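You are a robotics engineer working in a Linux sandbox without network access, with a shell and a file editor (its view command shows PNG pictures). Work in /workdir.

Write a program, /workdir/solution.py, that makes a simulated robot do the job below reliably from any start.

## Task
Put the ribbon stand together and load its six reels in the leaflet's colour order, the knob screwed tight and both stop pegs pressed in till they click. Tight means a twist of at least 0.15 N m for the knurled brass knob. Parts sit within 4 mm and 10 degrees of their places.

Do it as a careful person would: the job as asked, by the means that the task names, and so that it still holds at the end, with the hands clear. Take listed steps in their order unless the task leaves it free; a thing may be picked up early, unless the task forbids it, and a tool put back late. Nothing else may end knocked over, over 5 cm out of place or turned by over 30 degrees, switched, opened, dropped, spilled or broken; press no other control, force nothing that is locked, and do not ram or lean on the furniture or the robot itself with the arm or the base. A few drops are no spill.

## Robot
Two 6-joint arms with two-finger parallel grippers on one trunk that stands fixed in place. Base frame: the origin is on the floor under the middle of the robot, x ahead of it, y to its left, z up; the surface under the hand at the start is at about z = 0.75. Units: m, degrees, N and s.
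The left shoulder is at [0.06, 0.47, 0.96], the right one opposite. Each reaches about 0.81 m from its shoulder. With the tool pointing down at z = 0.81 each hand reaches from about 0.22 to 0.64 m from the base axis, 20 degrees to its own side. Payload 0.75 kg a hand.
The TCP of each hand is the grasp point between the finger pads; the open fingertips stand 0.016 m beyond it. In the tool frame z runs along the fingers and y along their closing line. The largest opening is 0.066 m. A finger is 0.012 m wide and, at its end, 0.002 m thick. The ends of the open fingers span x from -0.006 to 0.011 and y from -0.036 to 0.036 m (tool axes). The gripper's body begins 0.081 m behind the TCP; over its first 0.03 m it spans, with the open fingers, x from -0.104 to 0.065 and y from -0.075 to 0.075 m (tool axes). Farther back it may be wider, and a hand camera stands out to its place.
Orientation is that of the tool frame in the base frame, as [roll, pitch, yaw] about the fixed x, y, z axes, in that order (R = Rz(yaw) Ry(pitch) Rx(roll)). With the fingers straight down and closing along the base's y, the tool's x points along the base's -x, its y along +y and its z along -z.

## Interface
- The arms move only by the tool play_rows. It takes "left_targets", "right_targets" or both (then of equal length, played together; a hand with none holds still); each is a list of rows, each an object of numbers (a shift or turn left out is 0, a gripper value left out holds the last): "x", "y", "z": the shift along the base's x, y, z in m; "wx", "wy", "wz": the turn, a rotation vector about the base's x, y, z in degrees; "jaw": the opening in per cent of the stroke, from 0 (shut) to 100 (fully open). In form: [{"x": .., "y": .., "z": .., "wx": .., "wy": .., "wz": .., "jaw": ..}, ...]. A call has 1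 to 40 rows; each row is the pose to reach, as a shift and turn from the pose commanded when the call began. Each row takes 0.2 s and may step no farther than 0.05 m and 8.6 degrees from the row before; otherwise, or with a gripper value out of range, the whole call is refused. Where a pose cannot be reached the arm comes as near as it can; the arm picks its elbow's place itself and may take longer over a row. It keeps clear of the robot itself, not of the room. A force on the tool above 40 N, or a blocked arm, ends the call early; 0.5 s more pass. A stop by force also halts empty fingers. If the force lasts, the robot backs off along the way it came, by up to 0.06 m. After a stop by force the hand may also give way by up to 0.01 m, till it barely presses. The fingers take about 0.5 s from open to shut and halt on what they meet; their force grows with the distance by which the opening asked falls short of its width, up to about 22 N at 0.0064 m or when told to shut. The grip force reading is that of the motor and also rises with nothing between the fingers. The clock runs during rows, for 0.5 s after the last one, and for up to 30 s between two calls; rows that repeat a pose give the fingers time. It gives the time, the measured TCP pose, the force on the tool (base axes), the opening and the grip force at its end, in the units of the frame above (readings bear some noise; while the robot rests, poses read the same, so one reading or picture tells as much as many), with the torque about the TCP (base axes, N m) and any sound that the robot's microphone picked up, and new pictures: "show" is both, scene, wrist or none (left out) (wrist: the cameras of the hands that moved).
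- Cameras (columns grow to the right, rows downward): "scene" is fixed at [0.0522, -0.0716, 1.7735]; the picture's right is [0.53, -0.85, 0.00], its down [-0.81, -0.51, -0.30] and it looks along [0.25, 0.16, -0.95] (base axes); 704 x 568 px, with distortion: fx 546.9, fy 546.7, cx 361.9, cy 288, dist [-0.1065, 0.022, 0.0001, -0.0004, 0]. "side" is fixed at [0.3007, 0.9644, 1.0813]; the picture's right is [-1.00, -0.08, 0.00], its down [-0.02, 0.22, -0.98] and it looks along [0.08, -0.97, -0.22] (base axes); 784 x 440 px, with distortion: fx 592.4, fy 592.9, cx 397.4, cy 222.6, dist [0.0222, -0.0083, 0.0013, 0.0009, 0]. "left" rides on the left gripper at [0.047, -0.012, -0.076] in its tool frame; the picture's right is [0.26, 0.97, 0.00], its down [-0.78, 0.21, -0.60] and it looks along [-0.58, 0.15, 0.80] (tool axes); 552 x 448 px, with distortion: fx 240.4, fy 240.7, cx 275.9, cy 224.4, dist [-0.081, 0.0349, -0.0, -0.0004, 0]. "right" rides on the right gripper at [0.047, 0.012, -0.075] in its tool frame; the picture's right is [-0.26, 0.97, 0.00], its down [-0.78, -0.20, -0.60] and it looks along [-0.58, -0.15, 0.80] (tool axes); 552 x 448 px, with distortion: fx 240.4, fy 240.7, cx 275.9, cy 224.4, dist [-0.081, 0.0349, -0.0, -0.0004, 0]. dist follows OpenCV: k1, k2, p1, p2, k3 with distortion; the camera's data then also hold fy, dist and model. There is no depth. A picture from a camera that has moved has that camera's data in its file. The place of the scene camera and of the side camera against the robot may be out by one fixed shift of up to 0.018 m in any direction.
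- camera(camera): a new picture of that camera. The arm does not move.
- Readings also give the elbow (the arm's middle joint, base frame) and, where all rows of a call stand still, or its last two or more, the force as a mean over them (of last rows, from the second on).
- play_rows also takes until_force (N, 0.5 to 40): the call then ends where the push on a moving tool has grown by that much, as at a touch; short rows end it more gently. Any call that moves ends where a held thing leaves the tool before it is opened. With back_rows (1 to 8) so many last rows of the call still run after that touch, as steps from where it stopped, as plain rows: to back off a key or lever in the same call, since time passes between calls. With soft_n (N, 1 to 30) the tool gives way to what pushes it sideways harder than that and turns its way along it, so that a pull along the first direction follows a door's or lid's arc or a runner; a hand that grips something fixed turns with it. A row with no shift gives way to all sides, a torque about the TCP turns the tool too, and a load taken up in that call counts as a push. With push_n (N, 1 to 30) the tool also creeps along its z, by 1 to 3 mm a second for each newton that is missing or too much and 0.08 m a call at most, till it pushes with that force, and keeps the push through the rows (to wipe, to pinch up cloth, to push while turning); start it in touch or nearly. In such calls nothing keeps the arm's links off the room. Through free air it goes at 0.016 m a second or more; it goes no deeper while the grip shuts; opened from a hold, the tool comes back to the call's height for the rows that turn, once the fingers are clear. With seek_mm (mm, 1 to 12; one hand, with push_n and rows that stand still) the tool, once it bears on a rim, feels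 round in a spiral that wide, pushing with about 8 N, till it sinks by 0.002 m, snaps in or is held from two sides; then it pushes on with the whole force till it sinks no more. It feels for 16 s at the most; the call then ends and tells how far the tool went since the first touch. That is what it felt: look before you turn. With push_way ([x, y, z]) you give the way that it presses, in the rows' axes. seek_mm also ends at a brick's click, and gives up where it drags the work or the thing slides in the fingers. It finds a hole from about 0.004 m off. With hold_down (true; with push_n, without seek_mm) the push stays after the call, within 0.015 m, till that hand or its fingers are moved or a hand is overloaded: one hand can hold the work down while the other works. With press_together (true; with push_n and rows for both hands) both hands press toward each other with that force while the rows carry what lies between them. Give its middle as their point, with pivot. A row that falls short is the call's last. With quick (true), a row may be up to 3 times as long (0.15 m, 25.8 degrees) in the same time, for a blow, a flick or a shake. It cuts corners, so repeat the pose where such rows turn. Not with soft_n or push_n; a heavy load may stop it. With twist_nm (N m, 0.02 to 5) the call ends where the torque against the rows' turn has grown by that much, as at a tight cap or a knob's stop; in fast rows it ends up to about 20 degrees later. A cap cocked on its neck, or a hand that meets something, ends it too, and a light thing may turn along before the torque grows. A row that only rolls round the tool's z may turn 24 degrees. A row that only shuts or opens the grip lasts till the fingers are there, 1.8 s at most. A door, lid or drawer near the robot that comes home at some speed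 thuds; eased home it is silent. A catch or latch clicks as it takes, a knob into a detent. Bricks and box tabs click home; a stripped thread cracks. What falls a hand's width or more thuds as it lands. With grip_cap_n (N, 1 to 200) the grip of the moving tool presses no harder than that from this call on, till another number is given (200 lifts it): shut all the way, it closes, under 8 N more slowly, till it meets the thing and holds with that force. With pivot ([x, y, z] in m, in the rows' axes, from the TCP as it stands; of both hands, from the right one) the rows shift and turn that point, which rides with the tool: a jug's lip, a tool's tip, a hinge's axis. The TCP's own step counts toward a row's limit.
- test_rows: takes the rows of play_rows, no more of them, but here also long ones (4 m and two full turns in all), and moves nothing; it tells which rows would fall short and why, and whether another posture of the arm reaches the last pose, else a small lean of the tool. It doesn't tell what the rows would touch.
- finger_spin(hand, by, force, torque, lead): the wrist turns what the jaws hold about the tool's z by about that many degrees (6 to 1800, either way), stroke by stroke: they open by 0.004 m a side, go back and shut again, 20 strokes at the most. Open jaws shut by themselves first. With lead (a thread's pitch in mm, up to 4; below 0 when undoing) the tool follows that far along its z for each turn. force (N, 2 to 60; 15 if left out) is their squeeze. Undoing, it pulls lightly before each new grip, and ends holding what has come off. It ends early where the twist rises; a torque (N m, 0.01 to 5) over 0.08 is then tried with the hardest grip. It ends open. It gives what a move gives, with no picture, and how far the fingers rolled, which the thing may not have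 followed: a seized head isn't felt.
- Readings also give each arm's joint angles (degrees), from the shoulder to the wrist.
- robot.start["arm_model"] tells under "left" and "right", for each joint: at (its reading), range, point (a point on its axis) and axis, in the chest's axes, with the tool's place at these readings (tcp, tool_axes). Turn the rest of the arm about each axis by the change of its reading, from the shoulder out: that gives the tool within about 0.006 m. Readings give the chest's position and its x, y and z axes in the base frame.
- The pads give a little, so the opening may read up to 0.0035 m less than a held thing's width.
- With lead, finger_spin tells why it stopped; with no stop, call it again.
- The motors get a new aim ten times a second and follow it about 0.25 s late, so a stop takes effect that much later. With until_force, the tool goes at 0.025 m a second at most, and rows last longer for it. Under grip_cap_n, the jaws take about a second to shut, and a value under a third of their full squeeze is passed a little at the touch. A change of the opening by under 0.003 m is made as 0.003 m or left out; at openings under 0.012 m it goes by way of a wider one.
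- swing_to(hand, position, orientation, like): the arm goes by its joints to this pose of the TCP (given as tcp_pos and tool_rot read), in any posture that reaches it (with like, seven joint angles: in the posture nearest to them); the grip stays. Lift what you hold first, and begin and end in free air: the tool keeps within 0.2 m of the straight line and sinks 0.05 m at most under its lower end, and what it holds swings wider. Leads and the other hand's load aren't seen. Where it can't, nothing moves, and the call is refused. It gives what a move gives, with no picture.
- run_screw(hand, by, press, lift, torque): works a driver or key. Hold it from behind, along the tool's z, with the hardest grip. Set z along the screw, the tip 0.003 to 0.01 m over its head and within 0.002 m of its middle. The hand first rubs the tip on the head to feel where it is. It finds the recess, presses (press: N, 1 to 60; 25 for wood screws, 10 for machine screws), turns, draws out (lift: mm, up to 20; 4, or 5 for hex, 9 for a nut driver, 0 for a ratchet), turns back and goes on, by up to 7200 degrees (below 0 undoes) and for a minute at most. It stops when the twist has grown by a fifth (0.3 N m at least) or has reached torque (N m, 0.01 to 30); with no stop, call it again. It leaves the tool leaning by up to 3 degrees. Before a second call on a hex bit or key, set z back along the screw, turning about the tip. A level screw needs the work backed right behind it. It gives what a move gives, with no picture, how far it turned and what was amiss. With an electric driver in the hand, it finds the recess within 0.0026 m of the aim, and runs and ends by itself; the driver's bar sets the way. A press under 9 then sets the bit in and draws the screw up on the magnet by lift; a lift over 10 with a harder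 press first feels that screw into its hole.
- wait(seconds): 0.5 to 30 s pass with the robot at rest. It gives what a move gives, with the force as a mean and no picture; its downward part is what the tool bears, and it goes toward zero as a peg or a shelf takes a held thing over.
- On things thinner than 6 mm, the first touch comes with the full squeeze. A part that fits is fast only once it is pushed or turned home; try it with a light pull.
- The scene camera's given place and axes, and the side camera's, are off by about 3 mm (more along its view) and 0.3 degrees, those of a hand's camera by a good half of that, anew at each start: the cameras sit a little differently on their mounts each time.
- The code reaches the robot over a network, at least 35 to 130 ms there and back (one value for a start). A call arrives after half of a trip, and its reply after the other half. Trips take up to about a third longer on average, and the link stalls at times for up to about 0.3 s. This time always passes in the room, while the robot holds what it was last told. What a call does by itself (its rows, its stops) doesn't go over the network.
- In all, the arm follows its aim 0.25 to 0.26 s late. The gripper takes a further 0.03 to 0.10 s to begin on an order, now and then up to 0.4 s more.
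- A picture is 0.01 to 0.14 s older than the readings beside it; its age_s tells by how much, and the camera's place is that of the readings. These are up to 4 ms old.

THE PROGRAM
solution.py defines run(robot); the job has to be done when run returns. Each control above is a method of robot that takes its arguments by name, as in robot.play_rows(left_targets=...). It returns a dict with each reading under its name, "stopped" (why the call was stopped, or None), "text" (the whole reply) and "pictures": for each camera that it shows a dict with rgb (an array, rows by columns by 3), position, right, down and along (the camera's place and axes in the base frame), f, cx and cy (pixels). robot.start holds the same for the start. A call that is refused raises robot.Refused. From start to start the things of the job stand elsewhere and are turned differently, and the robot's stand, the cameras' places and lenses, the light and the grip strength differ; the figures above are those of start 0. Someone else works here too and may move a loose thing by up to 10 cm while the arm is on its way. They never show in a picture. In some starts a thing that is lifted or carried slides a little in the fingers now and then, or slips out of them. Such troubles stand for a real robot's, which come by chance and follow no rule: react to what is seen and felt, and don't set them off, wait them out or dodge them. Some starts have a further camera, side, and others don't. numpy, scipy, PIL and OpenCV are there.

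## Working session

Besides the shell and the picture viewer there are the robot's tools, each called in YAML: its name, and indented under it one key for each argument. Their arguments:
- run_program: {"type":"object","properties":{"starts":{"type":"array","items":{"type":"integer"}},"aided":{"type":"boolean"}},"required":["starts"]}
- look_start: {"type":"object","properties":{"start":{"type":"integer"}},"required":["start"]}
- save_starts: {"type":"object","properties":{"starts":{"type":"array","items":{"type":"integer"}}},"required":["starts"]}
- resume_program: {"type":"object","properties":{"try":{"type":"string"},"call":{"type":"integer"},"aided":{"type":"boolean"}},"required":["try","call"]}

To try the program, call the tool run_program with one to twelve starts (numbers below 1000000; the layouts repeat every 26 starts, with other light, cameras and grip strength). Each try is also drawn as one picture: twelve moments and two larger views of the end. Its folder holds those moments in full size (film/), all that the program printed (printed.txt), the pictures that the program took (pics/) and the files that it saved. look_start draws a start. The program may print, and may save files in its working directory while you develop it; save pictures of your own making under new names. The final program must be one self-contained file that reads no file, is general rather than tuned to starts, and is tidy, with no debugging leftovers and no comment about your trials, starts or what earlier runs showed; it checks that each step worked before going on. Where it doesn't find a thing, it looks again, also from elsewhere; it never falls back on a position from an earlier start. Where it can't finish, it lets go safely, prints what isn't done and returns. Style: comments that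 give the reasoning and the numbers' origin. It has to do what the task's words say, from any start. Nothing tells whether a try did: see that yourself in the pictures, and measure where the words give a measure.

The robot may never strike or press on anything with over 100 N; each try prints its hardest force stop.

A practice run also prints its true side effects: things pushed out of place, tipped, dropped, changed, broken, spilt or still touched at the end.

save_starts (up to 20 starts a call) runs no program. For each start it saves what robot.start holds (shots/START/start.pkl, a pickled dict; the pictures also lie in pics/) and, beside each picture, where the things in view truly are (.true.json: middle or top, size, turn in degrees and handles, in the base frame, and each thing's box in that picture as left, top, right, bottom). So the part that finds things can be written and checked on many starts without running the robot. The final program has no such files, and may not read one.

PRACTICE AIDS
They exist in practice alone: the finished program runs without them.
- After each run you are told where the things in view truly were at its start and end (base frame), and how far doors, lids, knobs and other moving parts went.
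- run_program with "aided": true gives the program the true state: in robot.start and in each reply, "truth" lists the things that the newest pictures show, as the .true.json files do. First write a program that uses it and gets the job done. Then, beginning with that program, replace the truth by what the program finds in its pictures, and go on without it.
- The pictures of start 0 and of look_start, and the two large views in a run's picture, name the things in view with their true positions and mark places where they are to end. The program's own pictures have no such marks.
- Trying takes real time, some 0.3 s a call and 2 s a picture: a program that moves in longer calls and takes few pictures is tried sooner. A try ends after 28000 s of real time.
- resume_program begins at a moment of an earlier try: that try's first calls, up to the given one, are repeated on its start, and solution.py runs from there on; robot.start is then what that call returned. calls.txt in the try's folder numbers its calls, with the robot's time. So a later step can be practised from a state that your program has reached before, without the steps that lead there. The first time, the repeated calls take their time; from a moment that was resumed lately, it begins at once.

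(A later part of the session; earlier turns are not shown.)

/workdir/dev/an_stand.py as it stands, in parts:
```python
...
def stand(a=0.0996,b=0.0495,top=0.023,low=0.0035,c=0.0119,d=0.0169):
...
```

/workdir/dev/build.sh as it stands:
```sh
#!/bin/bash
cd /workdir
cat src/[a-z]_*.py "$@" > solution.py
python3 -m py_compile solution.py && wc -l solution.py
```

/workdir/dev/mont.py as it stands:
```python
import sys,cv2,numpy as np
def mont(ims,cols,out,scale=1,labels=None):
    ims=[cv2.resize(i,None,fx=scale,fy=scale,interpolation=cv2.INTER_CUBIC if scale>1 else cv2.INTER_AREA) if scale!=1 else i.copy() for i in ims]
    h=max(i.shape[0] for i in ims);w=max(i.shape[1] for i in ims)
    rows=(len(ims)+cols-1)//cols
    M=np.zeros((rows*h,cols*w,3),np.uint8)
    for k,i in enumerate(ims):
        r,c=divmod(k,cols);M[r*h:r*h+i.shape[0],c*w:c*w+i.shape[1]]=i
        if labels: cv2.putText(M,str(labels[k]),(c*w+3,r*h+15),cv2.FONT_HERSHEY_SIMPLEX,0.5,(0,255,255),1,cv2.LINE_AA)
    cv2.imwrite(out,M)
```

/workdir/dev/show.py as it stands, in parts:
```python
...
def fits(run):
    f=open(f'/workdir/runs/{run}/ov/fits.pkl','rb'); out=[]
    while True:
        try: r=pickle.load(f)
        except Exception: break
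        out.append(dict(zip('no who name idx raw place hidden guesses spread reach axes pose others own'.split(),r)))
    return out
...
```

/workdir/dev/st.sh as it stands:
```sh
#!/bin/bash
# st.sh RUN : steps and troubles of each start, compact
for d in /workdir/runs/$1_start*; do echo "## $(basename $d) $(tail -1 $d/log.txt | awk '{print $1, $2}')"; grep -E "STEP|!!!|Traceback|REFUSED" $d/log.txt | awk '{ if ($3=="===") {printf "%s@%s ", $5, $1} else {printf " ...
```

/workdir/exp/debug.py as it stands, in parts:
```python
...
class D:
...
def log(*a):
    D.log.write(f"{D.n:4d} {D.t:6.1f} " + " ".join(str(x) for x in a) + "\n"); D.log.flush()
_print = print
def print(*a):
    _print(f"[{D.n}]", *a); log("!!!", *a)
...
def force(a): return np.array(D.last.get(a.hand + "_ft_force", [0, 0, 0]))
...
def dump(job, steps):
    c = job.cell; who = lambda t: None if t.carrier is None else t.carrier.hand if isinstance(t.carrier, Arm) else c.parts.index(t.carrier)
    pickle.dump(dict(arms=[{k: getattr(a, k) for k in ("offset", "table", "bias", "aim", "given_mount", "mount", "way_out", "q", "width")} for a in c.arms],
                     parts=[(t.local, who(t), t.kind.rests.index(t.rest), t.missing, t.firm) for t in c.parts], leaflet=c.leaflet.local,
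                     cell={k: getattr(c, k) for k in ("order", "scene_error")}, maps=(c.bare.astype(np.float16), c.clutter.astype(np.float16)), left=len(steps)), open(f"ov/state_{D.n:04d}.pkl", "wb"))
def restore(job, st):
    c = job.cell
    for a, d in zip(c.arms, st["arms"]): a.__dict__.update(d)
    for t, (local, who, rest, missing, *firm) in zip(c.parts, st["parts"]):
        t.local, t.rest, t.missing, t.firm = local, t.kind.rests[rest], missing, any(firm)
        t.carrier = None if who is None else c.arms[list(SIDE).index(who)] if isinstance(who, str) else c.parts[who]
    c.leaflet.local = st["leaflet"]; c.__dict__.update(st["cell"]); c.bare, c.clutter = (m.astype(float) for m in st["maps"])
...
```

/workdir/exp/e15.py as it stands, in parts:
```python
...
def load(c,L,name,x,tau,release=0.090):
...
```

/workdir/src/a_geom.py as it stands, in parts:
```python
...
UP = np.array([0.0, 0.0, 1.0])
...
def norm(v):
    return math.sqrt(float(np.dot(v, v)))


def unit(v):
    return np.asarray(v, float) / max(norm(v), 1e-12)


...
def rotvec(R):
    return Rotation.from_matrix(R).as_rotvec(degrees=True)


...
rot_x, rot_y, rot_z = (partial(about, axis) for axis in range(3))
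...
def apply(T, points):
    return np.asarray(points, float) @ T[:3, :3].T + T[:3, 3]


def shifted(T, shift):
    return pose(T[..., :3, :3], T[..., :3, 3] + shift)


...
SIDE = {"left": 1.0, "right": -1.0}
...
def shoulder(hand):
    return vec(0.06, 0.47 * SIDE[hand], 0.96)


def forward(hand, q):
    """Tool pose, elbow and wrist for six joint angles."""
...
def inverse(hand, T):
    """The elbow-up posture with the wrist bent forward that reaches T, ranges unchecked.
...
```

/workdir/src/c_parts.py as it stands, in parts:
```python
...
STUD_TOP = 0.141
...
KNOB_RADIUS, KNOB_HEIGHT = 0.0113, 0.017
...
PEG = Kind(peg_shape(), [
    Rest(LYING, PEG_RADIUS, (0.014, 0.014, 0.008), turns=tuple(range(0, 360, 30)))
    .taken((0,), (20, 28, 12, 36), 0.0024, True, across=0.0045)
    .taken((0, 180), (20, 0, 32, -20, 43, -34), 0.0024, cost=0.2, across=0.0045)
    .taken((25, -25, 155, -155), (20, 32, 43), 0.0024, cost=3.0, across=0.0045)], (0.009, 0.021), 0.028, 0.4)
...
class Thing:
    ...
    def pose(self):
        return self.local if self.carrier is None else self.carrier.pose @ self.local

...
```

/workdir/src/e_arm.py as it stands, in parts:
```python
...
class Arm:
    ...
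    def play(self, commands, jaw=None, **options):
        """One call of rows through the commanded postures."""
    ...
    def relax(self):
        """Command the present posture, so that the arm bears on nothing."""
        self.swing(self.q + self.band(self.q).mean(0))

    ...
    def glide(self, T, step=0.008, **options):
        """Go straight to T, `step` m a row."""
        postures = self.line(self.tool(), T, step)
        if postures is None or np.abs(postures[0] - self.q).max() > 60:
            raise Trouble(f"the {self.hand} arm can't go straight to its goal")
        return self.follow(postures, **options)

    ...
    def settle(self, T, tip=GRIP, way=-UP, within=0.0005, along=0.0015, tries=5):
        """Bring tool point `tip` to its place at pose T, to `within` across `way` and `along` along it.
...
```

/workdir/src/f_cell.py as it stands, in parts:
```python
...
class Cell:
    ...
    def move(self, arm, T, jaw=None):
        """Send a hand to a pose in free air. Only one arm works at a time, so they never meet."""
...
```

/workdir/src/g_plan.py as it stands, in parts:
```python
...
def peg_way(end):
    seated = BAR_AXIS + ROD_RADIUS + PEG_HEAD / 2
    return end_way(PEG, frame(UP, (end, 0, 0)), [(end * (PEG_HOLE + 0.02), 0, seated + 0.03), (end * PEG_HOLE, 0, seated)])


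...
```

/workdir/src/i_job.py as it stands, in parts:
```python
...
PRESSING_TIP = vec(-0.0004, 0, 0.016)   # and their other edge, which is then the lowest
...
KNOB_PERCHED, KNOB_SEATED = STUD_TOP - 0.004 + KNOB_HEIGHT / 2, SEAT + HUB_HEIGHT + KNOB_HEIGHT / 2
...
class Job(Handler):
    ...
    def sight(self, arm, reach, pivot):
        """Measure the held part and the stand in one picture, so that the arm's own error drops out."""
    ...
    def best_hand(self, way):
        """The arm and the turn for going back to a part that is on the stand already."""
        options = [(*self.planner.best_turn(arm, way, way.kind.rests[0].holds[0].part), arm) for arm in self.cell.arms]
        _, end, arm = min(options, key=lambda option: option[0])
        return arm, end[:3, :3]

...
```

```bash
cd /workdir; dev/st.sh 035; grep -h END runs/035*/log.txt | cut -c1-250
```

```text
## 035_start26 865 1302.3
cross@28 knob@86 
     322  521.7 !!! knob: the knob does not come tight
knob@325 green@466 yellow@507 blue@548 pink@615 purple@653 red@717 first@779 
     789 1171.9 !!! first stop peg: the stop peg is not where it was
first@792 
     804 1199.2 !!! first stop peg: the stop peg is not where it was
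first@807 
     819 1222.0 !!! first stop peg: the stop peg is not where it was
first@822 
     832 1242.2 !!! first stop peg: the stop peg is not where it was
first@835 
     839 1257.5 !!! first stop peg: the stop peg is not where it was
first@842 
     854 1279.0 !!! first stop peg: the stop peg is not where it was
first@857 
     861 1294.3 !!! first stop peg: the stop peg is not where it was

     864 1297.9 !!! gave up at: first stop peg

     865 1302.3 !!! Not done: first stop peg, second stop peg

## 035_start28 767 1239.5
cross@28 knob@135 green@290 
     294  519.0 !!! green reel: the green reel is not where it was
green@297 yellow@334 blue@397 pink@436 purple@474 red@513 first@549 second@623 
     667 1065.5 !!! second stop peg: the stop peg does not find its hole
second@669 
     717 1153.5 !!! second stop peg: the stop peg does not find its hole
second@719 
     767 1239.5 !!! Done: the stand is together, loaded and pegged.

## 035_start31 799 1233.6
cross@28 knob@83 
      91  188.3 !!! knob: the knob is not where it was
knob@94 green@231 yellow@293 blue@351 pink@391 purple@425 red@465 first@500 
     545  866.5 !!! first stop peg: the stop peg does not find its hole
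first@547 
     598  941.1 !!! first stop peg: the stop peg does not find its hole
first@600 second@658 
     704 1084.9 !!! second stop peg: the stop peg does not find its hole
second@706 
     767 1178.6 !!! second stop peg: the stop peg does not click
second@767 
     783 1205.7 !!! second stop peg: the stop peg does not click
second@783 
     799 1233.6 !!! Done: the stand is together, loaded and pegged.

## 035_start34 734 1120.3
cross@28 
      82  171.2 !!! cross bar: the cross bar does not go on
cross@84 
     104  202.9 !!! cross bar: the cross bar does not go on
cross@106 
     123  233.6 !!! cross bar: the cross bar does not go on
cross@125 
     143  263.9 !!! cross bar: the cross bar does not go on
cross@145 knob@164 green@303 yellow@372 blue@434 pink@473 purple@510 red@547 first@589 second@632 
     718 1089.3 !!! second stop peg: the stop peg does not click
second@718 
     734 1120.3 !!! Done: the stand is together, loaded and pegged.

## 035_start35 208 407.6
cross@28 
      45  129.3 !!! cross bar: the left arm was stopped: stopped in row 9 (left hand): the arm was blocked; the commanded pose is now the measured one
cross@45 
      71  175.9 !!! cross bar: the left arm was stopped: stopped in row 4 (left hand): the force on the tool passed its limit at 40 N (the readings are from after the stop); 
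cross@71 
      97  219.8 !!! cross bar: the left arm was stopped: stopped in row 4 (left hand): the arm was blocked (hand on something outside); the commanded pose is now the measured
cross@97 
     122  264.2 !!! cross bar: the left arm was stopped: stopped in row 4 (left hand): the force on the tool passed its limit at 40 N (the readings are from after the stop); 
cross@122 
     148  306.4 !!! cross bar: the left arm was stopped: stopped in row 4 (left hand): the force on the tool passed its limit at 40 N (the readings are from after the stop); 
cross@148 
     174  349.6 !!! cross bar: the left arm was stopped: stopped in row 4 (left hand): the force on the tool passed its limit at 40 N (the readings are from after the stop); 
cross@174 
     200  393.3 !!! cross bar: the left arm was stopped: stopped in row 9 (left hand): the arm was blocked; the commanded pose is now the measured one

     200  393.3 !!! gave up at: cross bar

     208  407.6 !!! Not done: cross bar, knob, green reel, yellow reel, blue reel, pink reel, purple reel, red reel, first stop peg, second stop peg

## 035_start36 729 1187.3
cross@28 knob@80 
      97  204.1 !!! knob: the right arm was stopped: stopped in row 15 (right hand): the held thing left the tool; the commanded pose is now the measured one
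knob@97 green@246 
     254  454.4 !!! green reel: the green reel is not where it was
green@257 yellow@292 blue@331 pink@390 purple@428 red@463 first@525 
     550  906.3 !!! first stop peg: the stop peg does not meet the bar where it should
first@552 
     599  985.0 !!! first stop peg: the stop peg does not find its hole
first@601 second@662 
     729 1187.3 !!! Done: the stand is together, loaded and pegged.

## 035_start39 716 1109.1
cross@28 
      90  180.7 !!! cross bar: the cross bar does not reach its seat
cross@92 knob@113 green@275 yellow@336 blue@396 pink@435 
     465  749.8 !!! pink reel: the pink reel does not go on
pink@467 purple@498 red@533 
     557  881.1 !!! red reel: the red reel does not go on
red@559 first@587 second@635 
     716 1109.1 !!! Done: the stand is together, loaded and pegged.

## 035_start41 738 1189.0
cross@28 knob@112 
     167  298.9 !!! knob: the knob does not go onto the stud
knob@169 green@300 yellow@363 blue@431 pink@472 purple@508 red@542 first@581 
     638 1014.6 !!! first stop peg: the stop peg does not click
first@638 
     654 1042.6 !!! first stop peg: the stop peg does not click
first@654 
     670 1070.9 !!! first stop peg: the stop peg does not click
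first@670 
     688 1100.8 !!! first stop peg: the stop peg does not click
first@688 
     704 1128.7 !!! first stop peg: the stop peg does not click
first@704 
     720 1155.7 !!! first stop peg: the stop peg does not click
first@720 
     736 1183.3 !!! first stop peg: the stop peg does not click

     736 1183.3 !!! gave up at: first stop peg

     738 1189.0 !!! Not done: first stop peg, second stop peg

 865 1302.3 END [np.float64(-79.8), np.float64(-53.6), np.float64(-27.3), np.float64(28.3), np.float64(54.4), np.float64(80.8)] [array([   0.5,   89.9, -117. ]), array([-343.6,  -91.7, -116. ])] [  0.   0. 139.] y-114 t0 [ -1.   -0.1 123. ] y-180 t0
 767 1239.5 END [np.float64(-78.5), np.float64(-52.3), np.float64(-26.2), np.float64(28.2), np.float64(52.3), np.float64(76.5)] [array([-103.7,   -0.6,    8. ]), array([103.7,   0.6,   8. ])] [  0.   0. 139.] y8 t0 [  0.   0. 123.] y-2 t0
 799 1233.6 END [np.float64(-73.1), np.float64(-49.0), np.float64(-25.0), np.float64(26.0), np.float64(50.0), np.float64(75.1)] [array([-103.1,   -0.4,    8. ]), array([104.1,   0.4,   8. ])] [ -0.   0. 139.] y-52 t0 [ -1.    0.1 123. ] y178 t0
 734 1120.3 END [np.float64(-78.6), np.float64(-54.1), np.float64(-24.5), np.float64(28.4), np.float64(54.9), np.float64(81.6)] [array([103.9,  -0.2,   8. ]), array([-104.1,    1.2,    8. ])] [  0.   0. 139.] y20 t0 [  0.   0. 123.] y-180 t0
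 208  407.6 END [np.float64(-206.0), np.float64(-383.6), np.float64(181.0), np.float64(-330.9), np.float64(114.7), np.float64(92.3)] [array([-26.2,  44.5,  -2. ]), array([-70.3,  39.2,  -2. ])] [ 421.5 -204.1    8. ] y-114 t0 [ 340.1 -477.3    8. ] y
 729 1187.3 END [np.float64(-74.8), np.float64(-50.5), np.float64(-26.3), np.float64(28.4), np.float64(52.6), np.float64(78.9)] [array([-104.1,   -1.3,    8. ]), array([104.2,   0.3,   8. ])] [ -0.   0. 139.] y-84 t0 [ -0.2   1.  123. ] y0 t0
 716 1109.1 END [np.float64(-77.5), np.float64(-49.0), np.float64(-24.5), np.float64(31.6), np.float64(55.1), np.float64(79.6)] [array([104.1,  -1.2,   8. ]), array([-103.9,    0.2,    8. ])] [  0.   0. 139.] y-106 t0 [  0.   0. 123.] y-180 t0
 738 1189.0 END [np.float64(-78.9), np.float64(-51.2), np.float64(-26.7), np.float64(26.5), np.float64(51.2), np.float64(75.7)] [array([-186.1,   -4.8, -116. ]), array([ 194.3,   23.9, -116. ])] [  0.   0. 139.] y-106 t0 [ -1.   -0.1 123. ] y-4 t0
```

```bash
cd /workdir; cat > dev/peglog.sh <<'E'
#!/bin/bash
for d in "$@"; do echo "== $d"; awk '/STEP first stop peg/{f=1} f' /workdir/runs/${d/_/_start}/log.txt | grep -E "sight|push|held|!!!|PICK|>>|landed|start_peg" | sed -E 's/ [zx]\[[^]]*\]//g; s/\[[-0-9. ]* [5-7]\. *\] y[-0-9]* t(8|9)[0-9]//; s/; the commanded pose is now the measured one//; s/the (left|right) tool went since the first touch/went/; s/stopped in row 3 \((left|right) hand\)://; s/ +/ /g; s/stop peg/peg/g' | awk '{$2=""; print}' | cut -c1-150; done
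E
chmod +x dev/peglog.sh; dev/peglog.sh 035_28 035_31 | grep -v "sight peg \[-\?12"
```

```text
== 035_28
552  PICK peg left tilt 0 cost 0.4 at [464.3 177.2 756.5] final False
566  held peg 0.0117 [ 1.2 0.3 -2.2] [ 0. -0.2 -0. ]
576  PICK peg left tilt 20 cost 0.1 at [467.3 174.9 756.5] final True
591  held peg 0.0117 [-0.6 0.3 -1.6] [ 0. 0. -0.]
601  sight peg [-104. 0.2 154.5] TRUE [-103.1 0.4 149. ] y-65 t1
606  landed [-107.2 2.6 -0.1] F [-4.8 3.5 11.8]
618  landed [-103.2 0.7 -0.8] F [-4.4 3.7 10.2]
619  >> play_rows ['went: [-0.0001, -0.0002, -0.0091]', 'heard: snap', ' it sank and bears again, or is held from two sides']
620  push 10 [334.2 268.4 888.2] F [-1.5 -0.2 0. ] tip [-102.8 0.7 -9.7]
625  PICK peg right tilt 28 cost 0.4 at [ 614.3 -239.5 756.4] final True
637  held peg 0.0117 [ 1.3 -0.5 -1.3] [ 0. -0.1 0. ]
646  sight peg [102.2 -1.9 157.1] TRUE [-103.1 0.4 131. ] y-64 t1 [102. -3.3 150. ] y2 t1
652  landed [106.6 4.1 1.3] F [-0.9 -2.1 4.9]
664  landed [102. 3.1 0.2] F [-0.2 -0.5 3.2]
665  >> play_rows ['went: [-0.0031, -0.0033, -0.003]']
665  push 10 [348.1 33.9 885.1] F [10.1 3.3 8.2] tip [104.4 5.8 -11.1]
667  fit start_peg peg pic 667 share 0.95 n 14 off [ 0.1 -0.8 1.5] [-0. -0. -0.]
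667  !!! second peg: the peg does not find its hole
682  PICK peg right tilt 20 cost 0.1 at [ 565.4 -223.4 756.5] final True
694  held peg 0.0117 [ 0.8 -0.6 0.8] [-0. -0.1 -0. ]
697  sight peg [130.3 0.1 165.6] TRUE [-103. 2. 131.] y-65 t0 [127. 2. 156.] y19 t1
703  sight peg [101.8 -0.8 149.7] TRUE [-103. 2. 131.] y-65 t0 [100. 0. 144.] y17 t0
706  landed [107.7 1.3 -1.6] F [-6.3 -6.2 4.9]
714  landed [103.2 1.9 -0. ] F [-5.5 -5.1 5.3]
715  >> play_rows ['went: [0.0001, -0.002, -0.0022]']
715  push 10 [349.9 36.3 884.1] F [-3.5 -3.3 12. ] tip [105.1 4.3 -9.6]
717  fit start_peg peg pic 717 share 0.96 n 14 off [-0.2 0.8 -1. ] [0. 0. 0.]
717  !!! second peg: the peg does not find its hole
732  PICK peg right tilt 20 cost 0.0 at [ 564.4 -224.8 756.5] final True
744  held peg 0.0117 [ 0.1 -0.5 -0.2] [-0. 0.2 -0. ]
751  sight peg [101.9 -0.1 155. ] TRUE [-103.7 3. 131. ] y-65 t0 [101.7 -3.2 149. ] y10 t1
754  landed [106.6 4. 0.3] F [-1.3 -1.7 3.2]
760  landed [103.8 0.4 -0.1] F [-7.4 -9.6 6.7]
761  >> play_rows ['went: [-0.0002, -0.0002, -0.0115]', 'heard: snap', ' it sank and bears again, or is held from two sides']
762  push 10 [338.4 33.8 883.6] F [ 0. 0.8 -0.4] tip [103. 0.3 -11.7]
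767  !!! Done: the stand is together, loaded and pegged.
== 035_31
503  PICK peg left tilt 20 cost 0.2 at [433.3 379.6 756.5] final True
515  held peg 0.0118 [ 0.4 0.4 -0.6] [-0. -0.1 0. ]
524  sight peg [-103.2 2.6 152.8] TRUE [-103.5 2.6 148. ] y-175 t0
529  landed [-107.8 2.2 -0.9] F [-3. 2. 4.5]
541  landed [-103.6 3.6 0.1] F [0.3 1. 4.9]
542  >> play_rows ['went: [0.0019, 0.0008, -0.0093]', ' it sank and bears again, or is held from two sides']
543  push 10 [428.9 187.2 887.3] F [-0.4 0.9 1.9] tip [-103.5 7.7 -10.1]
545  fit start_peg peg pic 545 share 0.71 n 14 off [-0. -0.5 -0.5] [-0. -0. -0.]
545  !!! first peg: the peg does not find its hole
560  PICK peg left tilt 20 cost 0.0 at [617.7 575. 756.5] final True
574  held peg 0.0118 [ 0.6 0.5 -1. ] [ 0. -0.1 0. ]
583  sight peg [-102.6 3.1 154.4] TRUE [-104.4 2.7 151. ] y-172 t1
586  landed [-107.7 3.5 -0.5] F [1.5 1. 3.1]
594  landed [-103.7 3.8 0.1] F [2.4 0. 2.4]
595  >> play_rows ['went: [0.0013, 0.0007, -0.0068]', ' it sank and bears again, or is held from two sides']
596  push 10 [428.3 188.4 890. ] F [-0.5 0.4 -1. ] tip [-103.5 8.4 -10.9]
598  fit start_peg peg pic 598 share 0.68 n 11 off [-0.2 0.2 -1.5] [ 0. -0. 0.]
598  !!! first peg: the peg does not find its hole
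613  PICK peg left tilt 20 cost 0.0 at [616.6 549.5 756.5] final True
627  held peg 0.0118 [ 0.4 0.3 -1.2] [ 0. -0. 0.]
636  sight peg [-104.2 0.3 154.8] TRUE [-105.8 -0.1 152. ] y175 t1
641  landed [-107.6 1.5 -1.8] F [-1.1 0. 3.2]
653  landed [-103.7 0.9 -0.8] F [-4.8 3.5 5.6]
654  >> play_rows ['went: [0.0, -0.0002, -0.0108]', 'heard: snap', ' it sank and bears again, or is held from two sides']
655  push 10 [420.8 185.8 886.2] F [-0.2 0.8 0.2] tip [-103. 0.7 -11.7]
660  PICK peg right tilt 12 cost 0.4 at [298. -69.6 756.5] final True
672  held peg 0.0115 [ 1.4 -0.3 -1.4] [-0. -0.2 -0. ]
681  sight peg [103.5 -0.6 153.8] TRUE [-103.7 0.6 131. ] y175 t0 [102.7 -0.5 147. ] y-4 t1
688  landed [108.5 3.1 0.6] F [ 0.4 -1. 3.4]
700  landed [103.8 0.3 -0.5] F [-11.6 -7.2 5.7]
701  >> play_rows ['went: [-0.0001, 0.001, -0.0056]', ' it sank and bears again, or is held from two sides']
702  push 10 [450.7 -44.1 888.2] F [-3.6 -3.4 -0.6] tip [102.4 0.6 -6.2]
704  fit start_peg peg pic 704 share 0.44 n 10 off [0.4 0.1 3.4] [ 0. -0. -0.]
704  !!! second peg: the peg does not find its hole
719  PICK peg right tilt 20 cost 0.1 at [ 464.5 -148.9 756.5] final True
731  held peg 0.0118 [ 0.6 -0.4 -0.5] [-0. -0.1 0. ]
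738  sight peg [103.9 0.2 152.5] TRUE [-103.8 -0.4 131. ] y175 t0 [102.9 1.5 146. ] y-10 t1
741  landed [107.8 2.5 0.6] F [-1.2 -0.6 2.3]
749  landed [103.8 0.4 -2.1] F [-12.4 -7.8 5.9]
750  >> play_rows ['went: [0.0, 0.0015, -0.0052]', ' it sank and bears again, or is held from two sides']
751  push 10 [451. -45.3 890.1] F [-0.9 -1. -0.6] tip [101.9 0.8 -7. ]
753  fit start_peg peg pic 753 share 0.96 n 12 off [ 0.4 -0.9 1.3] [-0. 0. 0.]
762  push 10 [456. -46.3 907.9] F [-5.2 -2.6 10.4] tip
763  push 14 [458.2 -44.9 907. ] F [-6. -3.2 15.3] tip
764  push 18 [458.1 -47.5 885.1] F [ 0.5 -0.2 4.7] tip
765  push 22 [453.2 -49.3 847.2] F [-1.6 -1.9 3.3] tip
767  !!! second peg: the peg does not click
778  push 10 [444. -46.4 908.6] F [-5.1 -2.4 10.6] tip
779  push 14 [446.1 -46.1 907.8] F [-5.2 -3.6 15.1] tip
780  push 18 [446.2 -48.3 881.9] F [-4.2 -4.7 11.9] tip
781  push 22 [439.8 -50.7 834.4] F [-8.1 -5.8 3.2] tip
783  !!! second peg: the peg does not click
794  push 10 [436.9 -45.8 908.5] F [-0.1 0.9 12. ] tip
795  >> play_rows ['heard: snap']
795  push 14 [437.1 -45.3 903.1] F [-2.6 -0.3 13.6] tip
799  !!! Done: the stand is together, loaded and pegged.
```

```bash
cd /workdir/dev; cat > an_k.py <<'E'
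from lib import *
for s in (0,10,13,24):
    R=pickle.load(open(f'/workdir/runs/034_start{s}/rec.pkl','rb'))
    for hand in SIDE:
        X=[];Y=[];G=[]
        for h,aim,q,off,F,Tq in R:
            if h!=hand: continue
            T,el,wr=forward(hand,q); J=[]
            for d in np.eye(6):
                P=forward(hand,q+0.01*d)[0]; J.append(np.concatenate([(P-T)[:3,3],np.radians(rotvec(P[:3,:3]@T[:3,:3].T))])/np.radians(0.01))
            Y.append(np.array(J)@np.concatenate([F,Tq])); X.append(aim-q); G.append([norm((p-shoulder(hand))[:2]) for p in (el,wr,T[:3,3])]+[1])
        if len(X)<20: continue
        X,Y,G=map(np.array,(X,Y,G)); out=[]
        for j in range(6):
            A=np.column_stack([X[:,j],G]) if j in(1,2) else np.column_stack([X[:,j],G[:,3]])
            c,*_=np.linalg.lstsq(A,Y[:,j],rcond=None); out.append(f"{c[0]:.2f}±{np.std(A@c-Y[:,j]):.2f}(sd {np.std(Y[:,j]):.2f})")
        print(s,hand,len(X),out)
E
python3 an_k.py
```

```text
0 left 59 ['-1.37±0.36(sd 0.44)', '0.77±0.92(sd 1.30)', '-5.83±1.57(sd 3.63)', '0.16±0.13(sd 0.13)', '5.65±1.47(sd 2.53)', '-0.03±0.02(sd 0.02)']
0 right 53 ['-6.27±0.66(sd 1.30)', '-0.85±1.09(sd 1.55)', '-3.20±1.03(sd 1.87)', '0.47±0.23(sd 0.29)', '4.11±0.90(sd 1.50)', '0.08±0.04(sd 0.05)']
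10 left 52 ['0.49±0.34(sd 0.35)', '0.71±1.32(sd 1.56)', '-5.96±1.46(sd 3.58)', '0.20±0.12(sd 0.12)', '6.22±1.40(sd 2.50)', '0.03±0.02(sd 0.02)']
10 right 163 ['-5.82±0.70(sd 1.14)', '-1.37±0.74(sd 1.95)', '-2.31±0.69(sd 1.40)', '0.12±0.24(sd 0.25)', '2.25±0.66(sd 1.02)', '0.03±0.05(sd 0.05)']
13 left 74 ['-0.72±0.34(sd 0.36)', '0.14±1.21(sd 1.26)', '-4.98±1.32(sd 2.82)', '0.43±0.32(sd 0.33)', '3.84±1.31(sd 1.86)', '-0.02±0.03(sd 0.03)']
24 left 50 ['-1.15±0.24(sd 0.32)', '0.34±1.30(sd 1.44)', '-4.74±1.70(sd 3.13)', '0.08±0.09(sd 0.09)', '3.47±1.55(sd 1.98)', '0.01±0.02(sd 0.02)']
24 right 24 ['-6.80±0.72(sd 1.52)', '-0.98±1.65(sd 2.19)', '-2.94±1.52(sd 2.12)', '0.43±0.17(sd 0.21)', '5.14±1.23(sd 2.10)', '-0.01±0.04(sd 0.04)']
```

```bash
cd /workdir; dev/peglog.sh 035_34 035_36 035_39 035_41 | grep -v "sight peg \[-\?1[23]" | head -120 | cut -c1-125
```

```text
== 035_34
592  PICK peg left tilt 20 cost 0.1 at [357.1 35.4 756.4] final True
607  held peg 0.0115 [ 0.1 0.1 -2.7] [-0. -0.2 -0. ]
614  sight peg [-103.3 1.4 155.1] TRUE [-102. 0.6 148. ] y-175 t1
623  landed [-108. 1.6 2. ] F [-9.4 2.7 7.7]
627  landed [-103.4 -0. -0.9] F [-9.7 2.6 5. ]
628  >> play_rows ['went: [-0.0001, 0.0001, -0.0057]', 'heard: snap', ' it sank and bears again, or is held from two sides']
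629  push 10 [483. 193.4 887.1] F [ 0.4 -0.4 0.5] tip [-103.5 0.1 -11.6]
634  PICK peg right tilt 0 cost 0.4 at [ 451.9 -153.8 756.5] final False
652  held peg 0.0115 [ 0.1 -0.4 -2.1] [0. 0.1 0. ]
662  PICK peg right tilt 20 cost 0.1 at [ 439.4 -151. 756.5] final True
677  held peg 0.0115 [-0.4 -0.2 -1.5] [ 0. -0.1 0. ]
685  sight peg [102.6 -1.2 153.6] TRUE [102. -0.6 146. ] y-30 t1 [-103.2 1.3 131. ] y-175 t0
696  landed [106.9 0.1 2. ] F [-8. -5.7 7.6]
700  landed [103.1 0.1 -2.1] F [-7.3 -5.2 4.5]
701  >> play_rows ['went: [0.0001, 0.0008, -0.0052]', ' it sank and bears again, or is held from two sides']
702  push 10 [438.3 -33.2 892.8] F [-1. -2. 0.8] tip [101.8 0.3 -7.4]
704  fit start_peg peg pic 704 share 0.92 n 9 off [-0.1 -1.2 1.5] [-0. 0. -0.]
713  push 10 [443.1 -33.1 909.5] F [-4.1 -4.1 11.1] tip
714  push 14 [444.5 -32.6 908.9] F [-6.1 -6.8 16.4] tip
715  push 18 [445.3 -31.6 908.3] F [-5.8 -6.1 20.5] tip
716  push 22 [446.6 -30.6 908.4] F [-10.8 -12.1 24.8] tip
718  !!! second peg: the peg does not click
729  push 10 [440.5 -33. 909.6] F [-3.5 -2.1 11.5] tip
730  >> play_rows ['heard: snap']
730  push 14 [442.2 -32.8 904.3] F [-3.4 -3.2 13.4] tip
734  !!! Done: the stand is together, loaded and pegged.
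== 035_36
527  PICK peg right tilt 20 cost 0.1 at [ 330.4 -109. 756.5] final True
539  held peg 0.0116 [-0.2 -0.3 -1.6] [ 0. -0.1 0. ]
546  sight peg [-100.4 0.9 154.3] TRUE [-97.6 2.8 144. ] y-177 t1
550  landed [-106.2 -2.3 4. ] F [-1.2 -3. 5.1]
550  !!! first peg: the peg does not meet the bar where it should
566  PICK peg right tilt 20 cost 0.0 at [ 514.4 -124.7 756.5] final True
579  held peg 0.0117 [-0.1 -0.3 -1.5] [ 0. -0. -0.]
588  sight peg [-101.8 -0.1 155.3] TRUE [-99.5 1.5 146. ] y-171 t1
591  landed [-106.6 -3.3 3. ] F [2.5 1.8 2.8]
595  landed [-103.5 -0.4 -0.5] F [-11.6 -12.4 6.4]
596  >> play_rows ['went: [0.0001, 0.0008, -0.0052]', ' it sank and bears again, or is held from two sides']
597  push 10 [477.2 50.5 892.7] F [-2.6 -3.5 1.3] tip [-102.3 -0.5 -5.4]
599  fit start_peg peg pic 599 share 0.45 n 11 off [ 0. -0.9 6.1] [-0. -0. -0.]
599  !!! first peg: the peg does not find its hole
615  PICK peg right tilt 20 cost 0.0 at [ 514.9 -125.8 756.5] final True
628  held peg 0.0117 [ 0.4 -0.4 -0.4] [ 0. -0.2 0. ]
637  sight peg [-103.1 -0.2 153.5] TRUE [-102.3 0. 147. ] y-171 t1
642  landed [-106.9 -3.9 1.4] F [ 2.3 -0.2 3.1]
646  landed [-103.5 -0. -1.5] F [-11.2 -9.2 5.1]
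647  >> play_rows ['went: [0.0, 0.0006, -0.007]', ' it sank and bears again, or is held from two sides']
648  push 10 [478.8 49. 892. ] F [-2. -2.6 0.8] tip [-102. -0.1 -8. ]
650  fit start_peg peg pic 650 share 1.00 n 10 off [ 0.1 -1.3 1.9] [-0. 0. 0.]
659  push 10 [479.1 47.9 907.8] F [-3.4 -1.5 11.5] tip
660  >> play_rows ['heard: snap']
660  push 14 [480.1 48.3 903.1] F [-4.6 -3.9 14.4] tip
665  PICK peg right tilt 20 cost 5.4 at [ 610.8 -181.2 756.5] final False
677  held peg 0.0116 [-0. -0.5 -1.6] [-0. -0.1 0. ]
688  PICK peg left tilt 20 cost 0.0 at [366.2 -24.6 756.5] final True
701  held peg 0.0117 [-0.1 0.1 -1.6] [ 0. -0.1 0. ]
710  sight peg [104.2 -1.2 155.2] TRUE [-104.2 -0.3 131. ] y-170 t0 [103.1 1.1 149. ] y-6 t2
717  landed [108.1 0.1 1. ] F [-5.3 1.8 9.3]
723  landed [103.5 -0.3 -1.1] F [-0.8 1. 7. ]
724  >> play_rows ['went: [0.0002, 0.0002, -0.0058]', 'heard: snap', ' it sank and bears again, or is held from two sides']
725  push 10 [512.3 282.7 885.2] F [-1. -0.1 -1.3] tip [103.5 -0.1 -11.3]
729  !!! Done: the stand is together, loaded and pegged.
== 035_39
590  PICK peg left tilt 12 cost 0.4 at [339.5 149.5 756.5] final True
605  held peg 0.0115 [ 0.3 -0.1 -3.3] [ 0. -0.2 0. ]
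615  sight peg [-103.7 1.2 153.4] TRUE [-104.1 1.2 148. ] y-177 t0
626  landed [-107.6 1.2 -0.5] F [-10. 1.5 8.4]
630  landed [-104. 0.1 -2.4] F [-9.2 1.4 5.4]
631  >> play_rows ['went: [0.0001, 0.0001, -0.0058]', 'heard: snap', ' it sank and bears again, or is held from two sides']
632  push 10 [487.1 274. 886.1] F [-0.5 1.8 -0.4] tip [-104.2 0.4 -11.1]
637  PICK peg left tilt 20 cost 0.5 at [269.6 363. 756.5] final False
650  held peg 0.0115 [ 0.1 -0. -2.5] [-0. 0.1 -0. ]
661  PICK peg right tilt 20 cost 0.1 at [289.5 -52. 756.5] final True
676  held peg 0.0118 [-0.1 -0.1 -3.6] [0. 0.2 0. ]
686  sight peg [104.9 0.8 155.3] TRUE [103.8 0.8 148. ] y6 t0 [-103.9 0.2 131. ] y-177 t0
693  landed [106.3 0.5 1.7] F [-5.9 -4.1 4.7]
697  landed [104.1 0.2 -0.4] F [ -9.7 -10.7 5.9]
698  >> play_rows ['went: [-0.0001, 0.0003, -0.0068]', ' it sank and bears again, or is held from two sides']
699  push 10 [446. 46.9 891. ] F [-1.6 -0.4 0.3] tip [103.1 0. -7. ]
701  fit start_peg peg pic 701 share 0.96 n 10 off [-0. -1.2 1.9] [-0. 0. -0.]
710  push 10 [443.8 44.5 907.6] F [-1.6 -1.5 11.1] tip
711  push 14 [442.3 47. 907. ] F [-4.8 -2.7 14.7] tip
712  >> play_rows ['heard: snap']
712  push 18 [442.9 48. 902.5] F [-6.3 -3.3 18.3] tip
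716  !!! Done: the stand is together, loaded and pegged.
== 035_41
584  PICK peg left tilt 20 cost 0.1 at [378.1 137.5 756.4] final True
597  held peg 0.0116 [ 0.4 0. -0.7] [ 0. 0.1 -0. ]
605  sight peg [-104.2 -0.7 153.4] TRUE [-104.9 -0.6 148. ] y174 t1
616  landed [-107.4 0.3 0.4] F [-10.6 6.5 5.5]
620  landed [-103.5 0. -2.1] F [-10.7 5.6 4.6]
621  >> play_rows ['went: [-0.0006, -0.0012, -0.0057]', ' it sank and bears again, or is held from two sides']
622  push 10 [451.5 41.4 891.3] F [-3.4 2.3 0.1] tip [-101.6 0.4 -7.4]
624  fit start_peg peg pic 624 share 0.75 n 8 off [0.2 0.4 0.8] [ 0. -0. 0.]
633  push 10 [455.9 40. 907.8] F [-7.4 3.8 11.5] tip
634  push 14 [458.5 39.3 906.9] F [-6.5 5.1 14.4] tip
635  push 18 [459.6 42.5 883.4] F [-2.1 4.2 9.4] tip
636  push 22 [453.3 44. 839.4] F [-8. 5.8 4. ] tip
638  >> play_rows ['heard: thud']
638  !!! first peg: the peg does not click
649  push 10 [450.3 39.6 887.4] F [-6.4 3.9 4.8] tip
650  push 14 [453.1 39.2 883.7] F [-12. 8.9 15.3] tip
651  push 18 [454.2 39.1 883. ] F [-13.2 11.5 19.6] tip
652  push 22 [455.5 38.7 882.1] F [-13. 14.1 23.1] tip
654  !!! first peg: the peg does not click
665  push 10 [453.3 41.7 887.5] F [-0.5 0.3 3.4] tip
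666  push 14 [456.6 41.2 882.9] F [-10.2 9.1 15.3] tip
667  push 18 [457.7 40.9 882. ] F [-11. 10.5 19.2] tip
668  push 22 [458.7 40.5 881.5] F [-14.2 14. 24.1] tip
670  !!! first peg: the peg does not click
683  push 10 [453.4 41.5 886.3] F [-1.1 0.6 6.6] tip
684  push 14 [453.9 40.3 883.5] F [-9.7 6.9 16.8] tip
685  push 18 [454.5 40.5 882.9] F [-10.7 10.1 19.7] tip
686  push 22 [455.4 40. 882.1] F [-13.7 14.1 24.1] tip
688  !!! first peg: the peg does not click
699  push 10 [455.5 40. 886.7] F [-8. 3.3 5. ] tip
700  push 14 [457.2 39.1 884.1] F [-12.2 11.1 14.7] tip
701  push 18 [459.4 38.7 883.4] F [-12.6 12. 18.4] tip
702  push 22 [461.8 38.3 883.4] F [-15.9 15.6 23.9] tip
```

```bash
cd /workdir/dev; cat > an_k.py <<'E'
from lib import *
def jac(hand,q,f):
    p=f(forward(hand,q)); return np.array([(f(forward(hand,q+0.01*d))-p)/np.radians(0.01) for d in np.eye(6)]).T
for mode in ('all','three'):
  for s in (0,10,13,24):
    R=pickle.load(open(f'/workdir/runs/034_start{s}/rec.pkl','rb'))
    A=[];Y=[]
    for h,aim,q,off,F,Tq in R:
        qt=q+off
        J=jac(h,qt,lambda r:r[0][:3,3]); 
        if mode=='three': J=J*[1,1,1,0,0,0]
        M=np.linalg.solve(J@J.T,J)
        cols=[-M[:,j]*np.radians(aim-q)[j] for j in range(6)]
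        for f in (lambda r:r[1],lambda r:r[2],lambda r:r[0][:3,3],lambda r:apply(r[0],(0.1,0,-0.1))): cols.append(M@jac(h,qt,f)[2]*9.81)
        A.append(np.array(cols).T); Y.append(F)
    A=np.vstack(A);Y=np.concatenate(Y)
    c,*_=np.linalg.lstsq(A,Y,rcond=None); print(mode,s,len(R),c.round(1),np.std(A@c-Y).round(2),np.std(Y).round(2))
E
python3 an_k.py
```

```text
all 0 112 [478.2  45.7 462.4 706.6  44.4   0.   -2.1   1.    0.3  -0.2] 3.35 7.31
all 10 215 [ 414.9   65.   188.5  261.2 -179.7   -0.    -0.5    0.4   -0.4    0.5] 2.91 7.15
all 13 85 [237.5  88.2 635.9 530.2 360.9   0.   -1.9   1.5  -0.1  -0.2] 2.76 6.07
all 24 74 [489.1  58.  492.7 635.  150.3  -0.   -1.7   0.    0.8   0. ] 3.77 7.24
three 0 112 [188.   23.9 234.   -0.   -0.    0.   -1.    0.8   0.   -0.2] 3.22 7.31
three 10 215 [288.6  65.1 149.4  -0.    0.    0.   -0.2   0.4  -0.5   0.5] 2.68 7.15
three 13 85 [ 37.2  63.3 168.    0.   -0.    0.    0.    0.6  -0.2  -0.2] 3.25 6.07
three 24 74 [139.7  42.  211.3  -0.   -0.    0.   -0.4  -0.1   0.2   0.1] 3.6 7.24
```

```bash
cd /workdir; ls runs/034_start24/ov/*.pkl; cat > exp/p2.py <<'E'


def run(robot):
    os.makedirs("ov", exist_ok=True); D.log = open("log.txt", "w"); D.fits = open("ov/fits.pkl", "wb")
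    st = pickle.load(open("/workdir/runs/034_start24/ov/state_0197.pkl", "rb")); D.n = 200
    robot.start = robot.wait(seconds=0.5); robot.start["pictures"] = {h: robot.camera(camera=h)["pictures"][h] for h in SIDE}
    job = Job(Cell(robot)); restore(job, st); cell = job.cell; stand = cell.stand; rec = []
    for end in (-1, 1):
        arm, turn = job.best_hand(peg_way(end))
        turn = turn @ rot_y(0) @ PEG.rests[0].holds[0].part[:3, :3].T
        def tool(up): return stand.pose @ pose(turn, (KNOB_SEATED + KNOB_HEIGHT / 2 + up) * UP - turn @ PRESSING_TIP)
        cell.move(arm, tool(0.03), 0.0)
        radial = unit((arm.pose[:3, 3] - shoulder(arm.hand)) * (1, 1, 0)); A = np.array([radial, np.cross(UP, radial), UP])
        _print(arm.hand, arm.q, "tool z", A @ arm.pose[:3, 2] * 10)
        def touch():
            arm.relax(); arm.glide(tool(0.02), 0.005); job.sight(arm, 0.02, STUD_TOP * UP)
            arm.settle(tool(0.004), PRESSING_TIP, tries=2); arm.glide(tool(-0.001), 0.002); return apply(arm.pose, PRESSING_TIP)
        def say(tag, p0): return f"{tag} d{A @ (apply(arm.pose, PRESSING_TIP) - p0) * 1000} F{A @ force(arm)}"
        for lean in (0.0, 0.2, 0.4):
            p0 = touch(); T = forward(arm.hand, arm.aim)[0]; out = [say("own", p0)]
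            for depth in (0.005, 0.010, 0.015, 0.02):
                arm.play([inverse(arm.hand, shifted(T, depth * (-UP - lean * radial)))] * 3); out.append(say(int(depth * 1000), p0))
                rec.append((arm.hand, arm.aim.copy(), arm.q.copy(), arm.offset, force(arm), arm.torque.copy()))
                if force(arm)[2] > 22: break
            _print(lean, *out)
        for lean, kw in ((0, {}), (0, {"soft_n": 2}), (0.3, {})):
            p0 = touch(); out = []
            for push in (8, 12, 16):
                arm.play([arm.aim] * 6, push_n=push, push_way=(-UP - lean * radial).tolist(), **kw); out.append(say(push, p0))
                if norm(apply(arm.pose, PRESSING_TIP) - p0) > 0.01: break
            _print("push", lean, kw, *out)
        arm.relax(); arm.glide(tool(0.03), 0.005)
    pickle.dump(rec, open("rec.pkl", "wb"))
E
dev/build.sh exp/debug.py exp/p2.py
```

```text
runs/034_start24/ov/fits.pkl
runs/034_start24/ov/state_0028.pkl
runs/034_start24/ov/state_0060.pkl
runs/034_start24/ov/state_0197.pkl
2544 solution.py
```

```bash
cd /workdir; ls; ls runs | tail -30; wc -l src/*; cat exp/p2.py
```

```text
__pycache__
dev
exp
old_src
pics
runs
shots
solution.py
src
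start0
v
029_start38
029_start40
029_start44
029_start45
029_start46
029_start51
030_start10
030_start13
030_start24
031_start0
031_start10
031_start13
031_start24
032_start0
032_start10
032_start13
032_start24
033_start24
034_start0
034_start10
034_start13
034_start24
035_start26
035_start28
035_start31
035_start34
035_start35
035_start36
035_start39
035_start41
   158 src/a_geom.py
   373 src/b_fit.py
   239 src/c_parts.py
   188 src/d_find.py
   369 src/e_arm.py
   286 src/f_cell.py
   168 src/g_plan.py
   147 src/h_hand.py
   429 src/i_job.py
    17 src/z_main.py
  2374 total


def run(robot):
    os.makedirs("ov", exist_ok=True); D.log = open("log.txt", "w"); D.fits = open("ov/fits.pkl", "wb")
    st = pickle.load(open("/workdir/runs/034_start24/ov/state_0197.pkl", "rb")); D.n = 200
    robot.start = robot.wait(seconds=0.5); robot.start["pictures"] = {h: robot.camera(camera=h)["pictures"][h] for h in SIDE}
    job = Job(Cell(robot)); restore(job, st); cell = job.cell; stand = cell.stand; rec = []
    for end in (-1, 1):
        arm, turn = job.best_hand(peg_way(end))
        turn = turn @ rot_y(0) @ PEG.rests[0].holds[0].part[:3, :3].T
        def tool(up): return stand.pose @ pose(turn, (KNOB_SEATED + KNOB_HEIGHT / 2 + up) * UP - turn @ PRESSING_TIP)
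        cell.move(arm, tool(0.03), 0.0)
        radial = unit((arm.pose[:3, 3] - shoulder(arm.hand)) * (1, 1, 0)); A = np.array([radial, np.cross(UP, radial), UP])
        _print(arm.hand, arm.q, "tool z", A @ arm.pose[:3, 2] * 10)
        def touch():
            arm.relax(); arm.glide(tool(0.02), 0.005); job.sight(arm, 0.02, STUD_TOP * UP)
            arm.settle(tool(0.004), PRESSING_TIP, tries=2); arm.glide(tool(-0.001), 0.002); return apply(arm.pose, PRESSING_TIP)
        def say(tag, p0): return f"{tag} d{A @ (apply(arm.pose, PRESSING_TIP) - p0) * 1000} F{A @ force(arm)}"
        for lean in (0.0, 0.2, 0.4):
            p0 = touch(); T = forward(arm.hand, arm.aim)[0]; out = [say("own", p0)]
            for depth in (0.005, 0.010, 0.015, 0.02):
                arm.play([inverse(arm.hand, shifted(T, depth * (-UP - lean * radial)))] * 3); out.append(say(int(depth * 1000), p0))
                rec.append((arm.hand, arm.aim.copy(), arm.q.copy(), arm.offset, force(arm), arm.torque.copy()))
                if force(arm)[2] > 22: break
            _print(lean, *out)
        for lean, kw in ((0, {}), (0, {"soft_n": 2}), (0.3, {})):
            p0 = touch(); out = []
            for push in (8, 12, 16):
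                arm.play([arm.aim] * 6, push_n=push, push_way=(-UP - lean * radial).tolist(), **kw); out.append(say(push, p0))
                if norm(apply(arm.pose, PRESSING_TIP) - p0) > 0.01: break
            _print("push", lean, kw, *out)
        arm.relax(); arm.glide(tool(0.03), 0.005)
    pickle.dump(rec, open("rec.pkl", "wb"))
```

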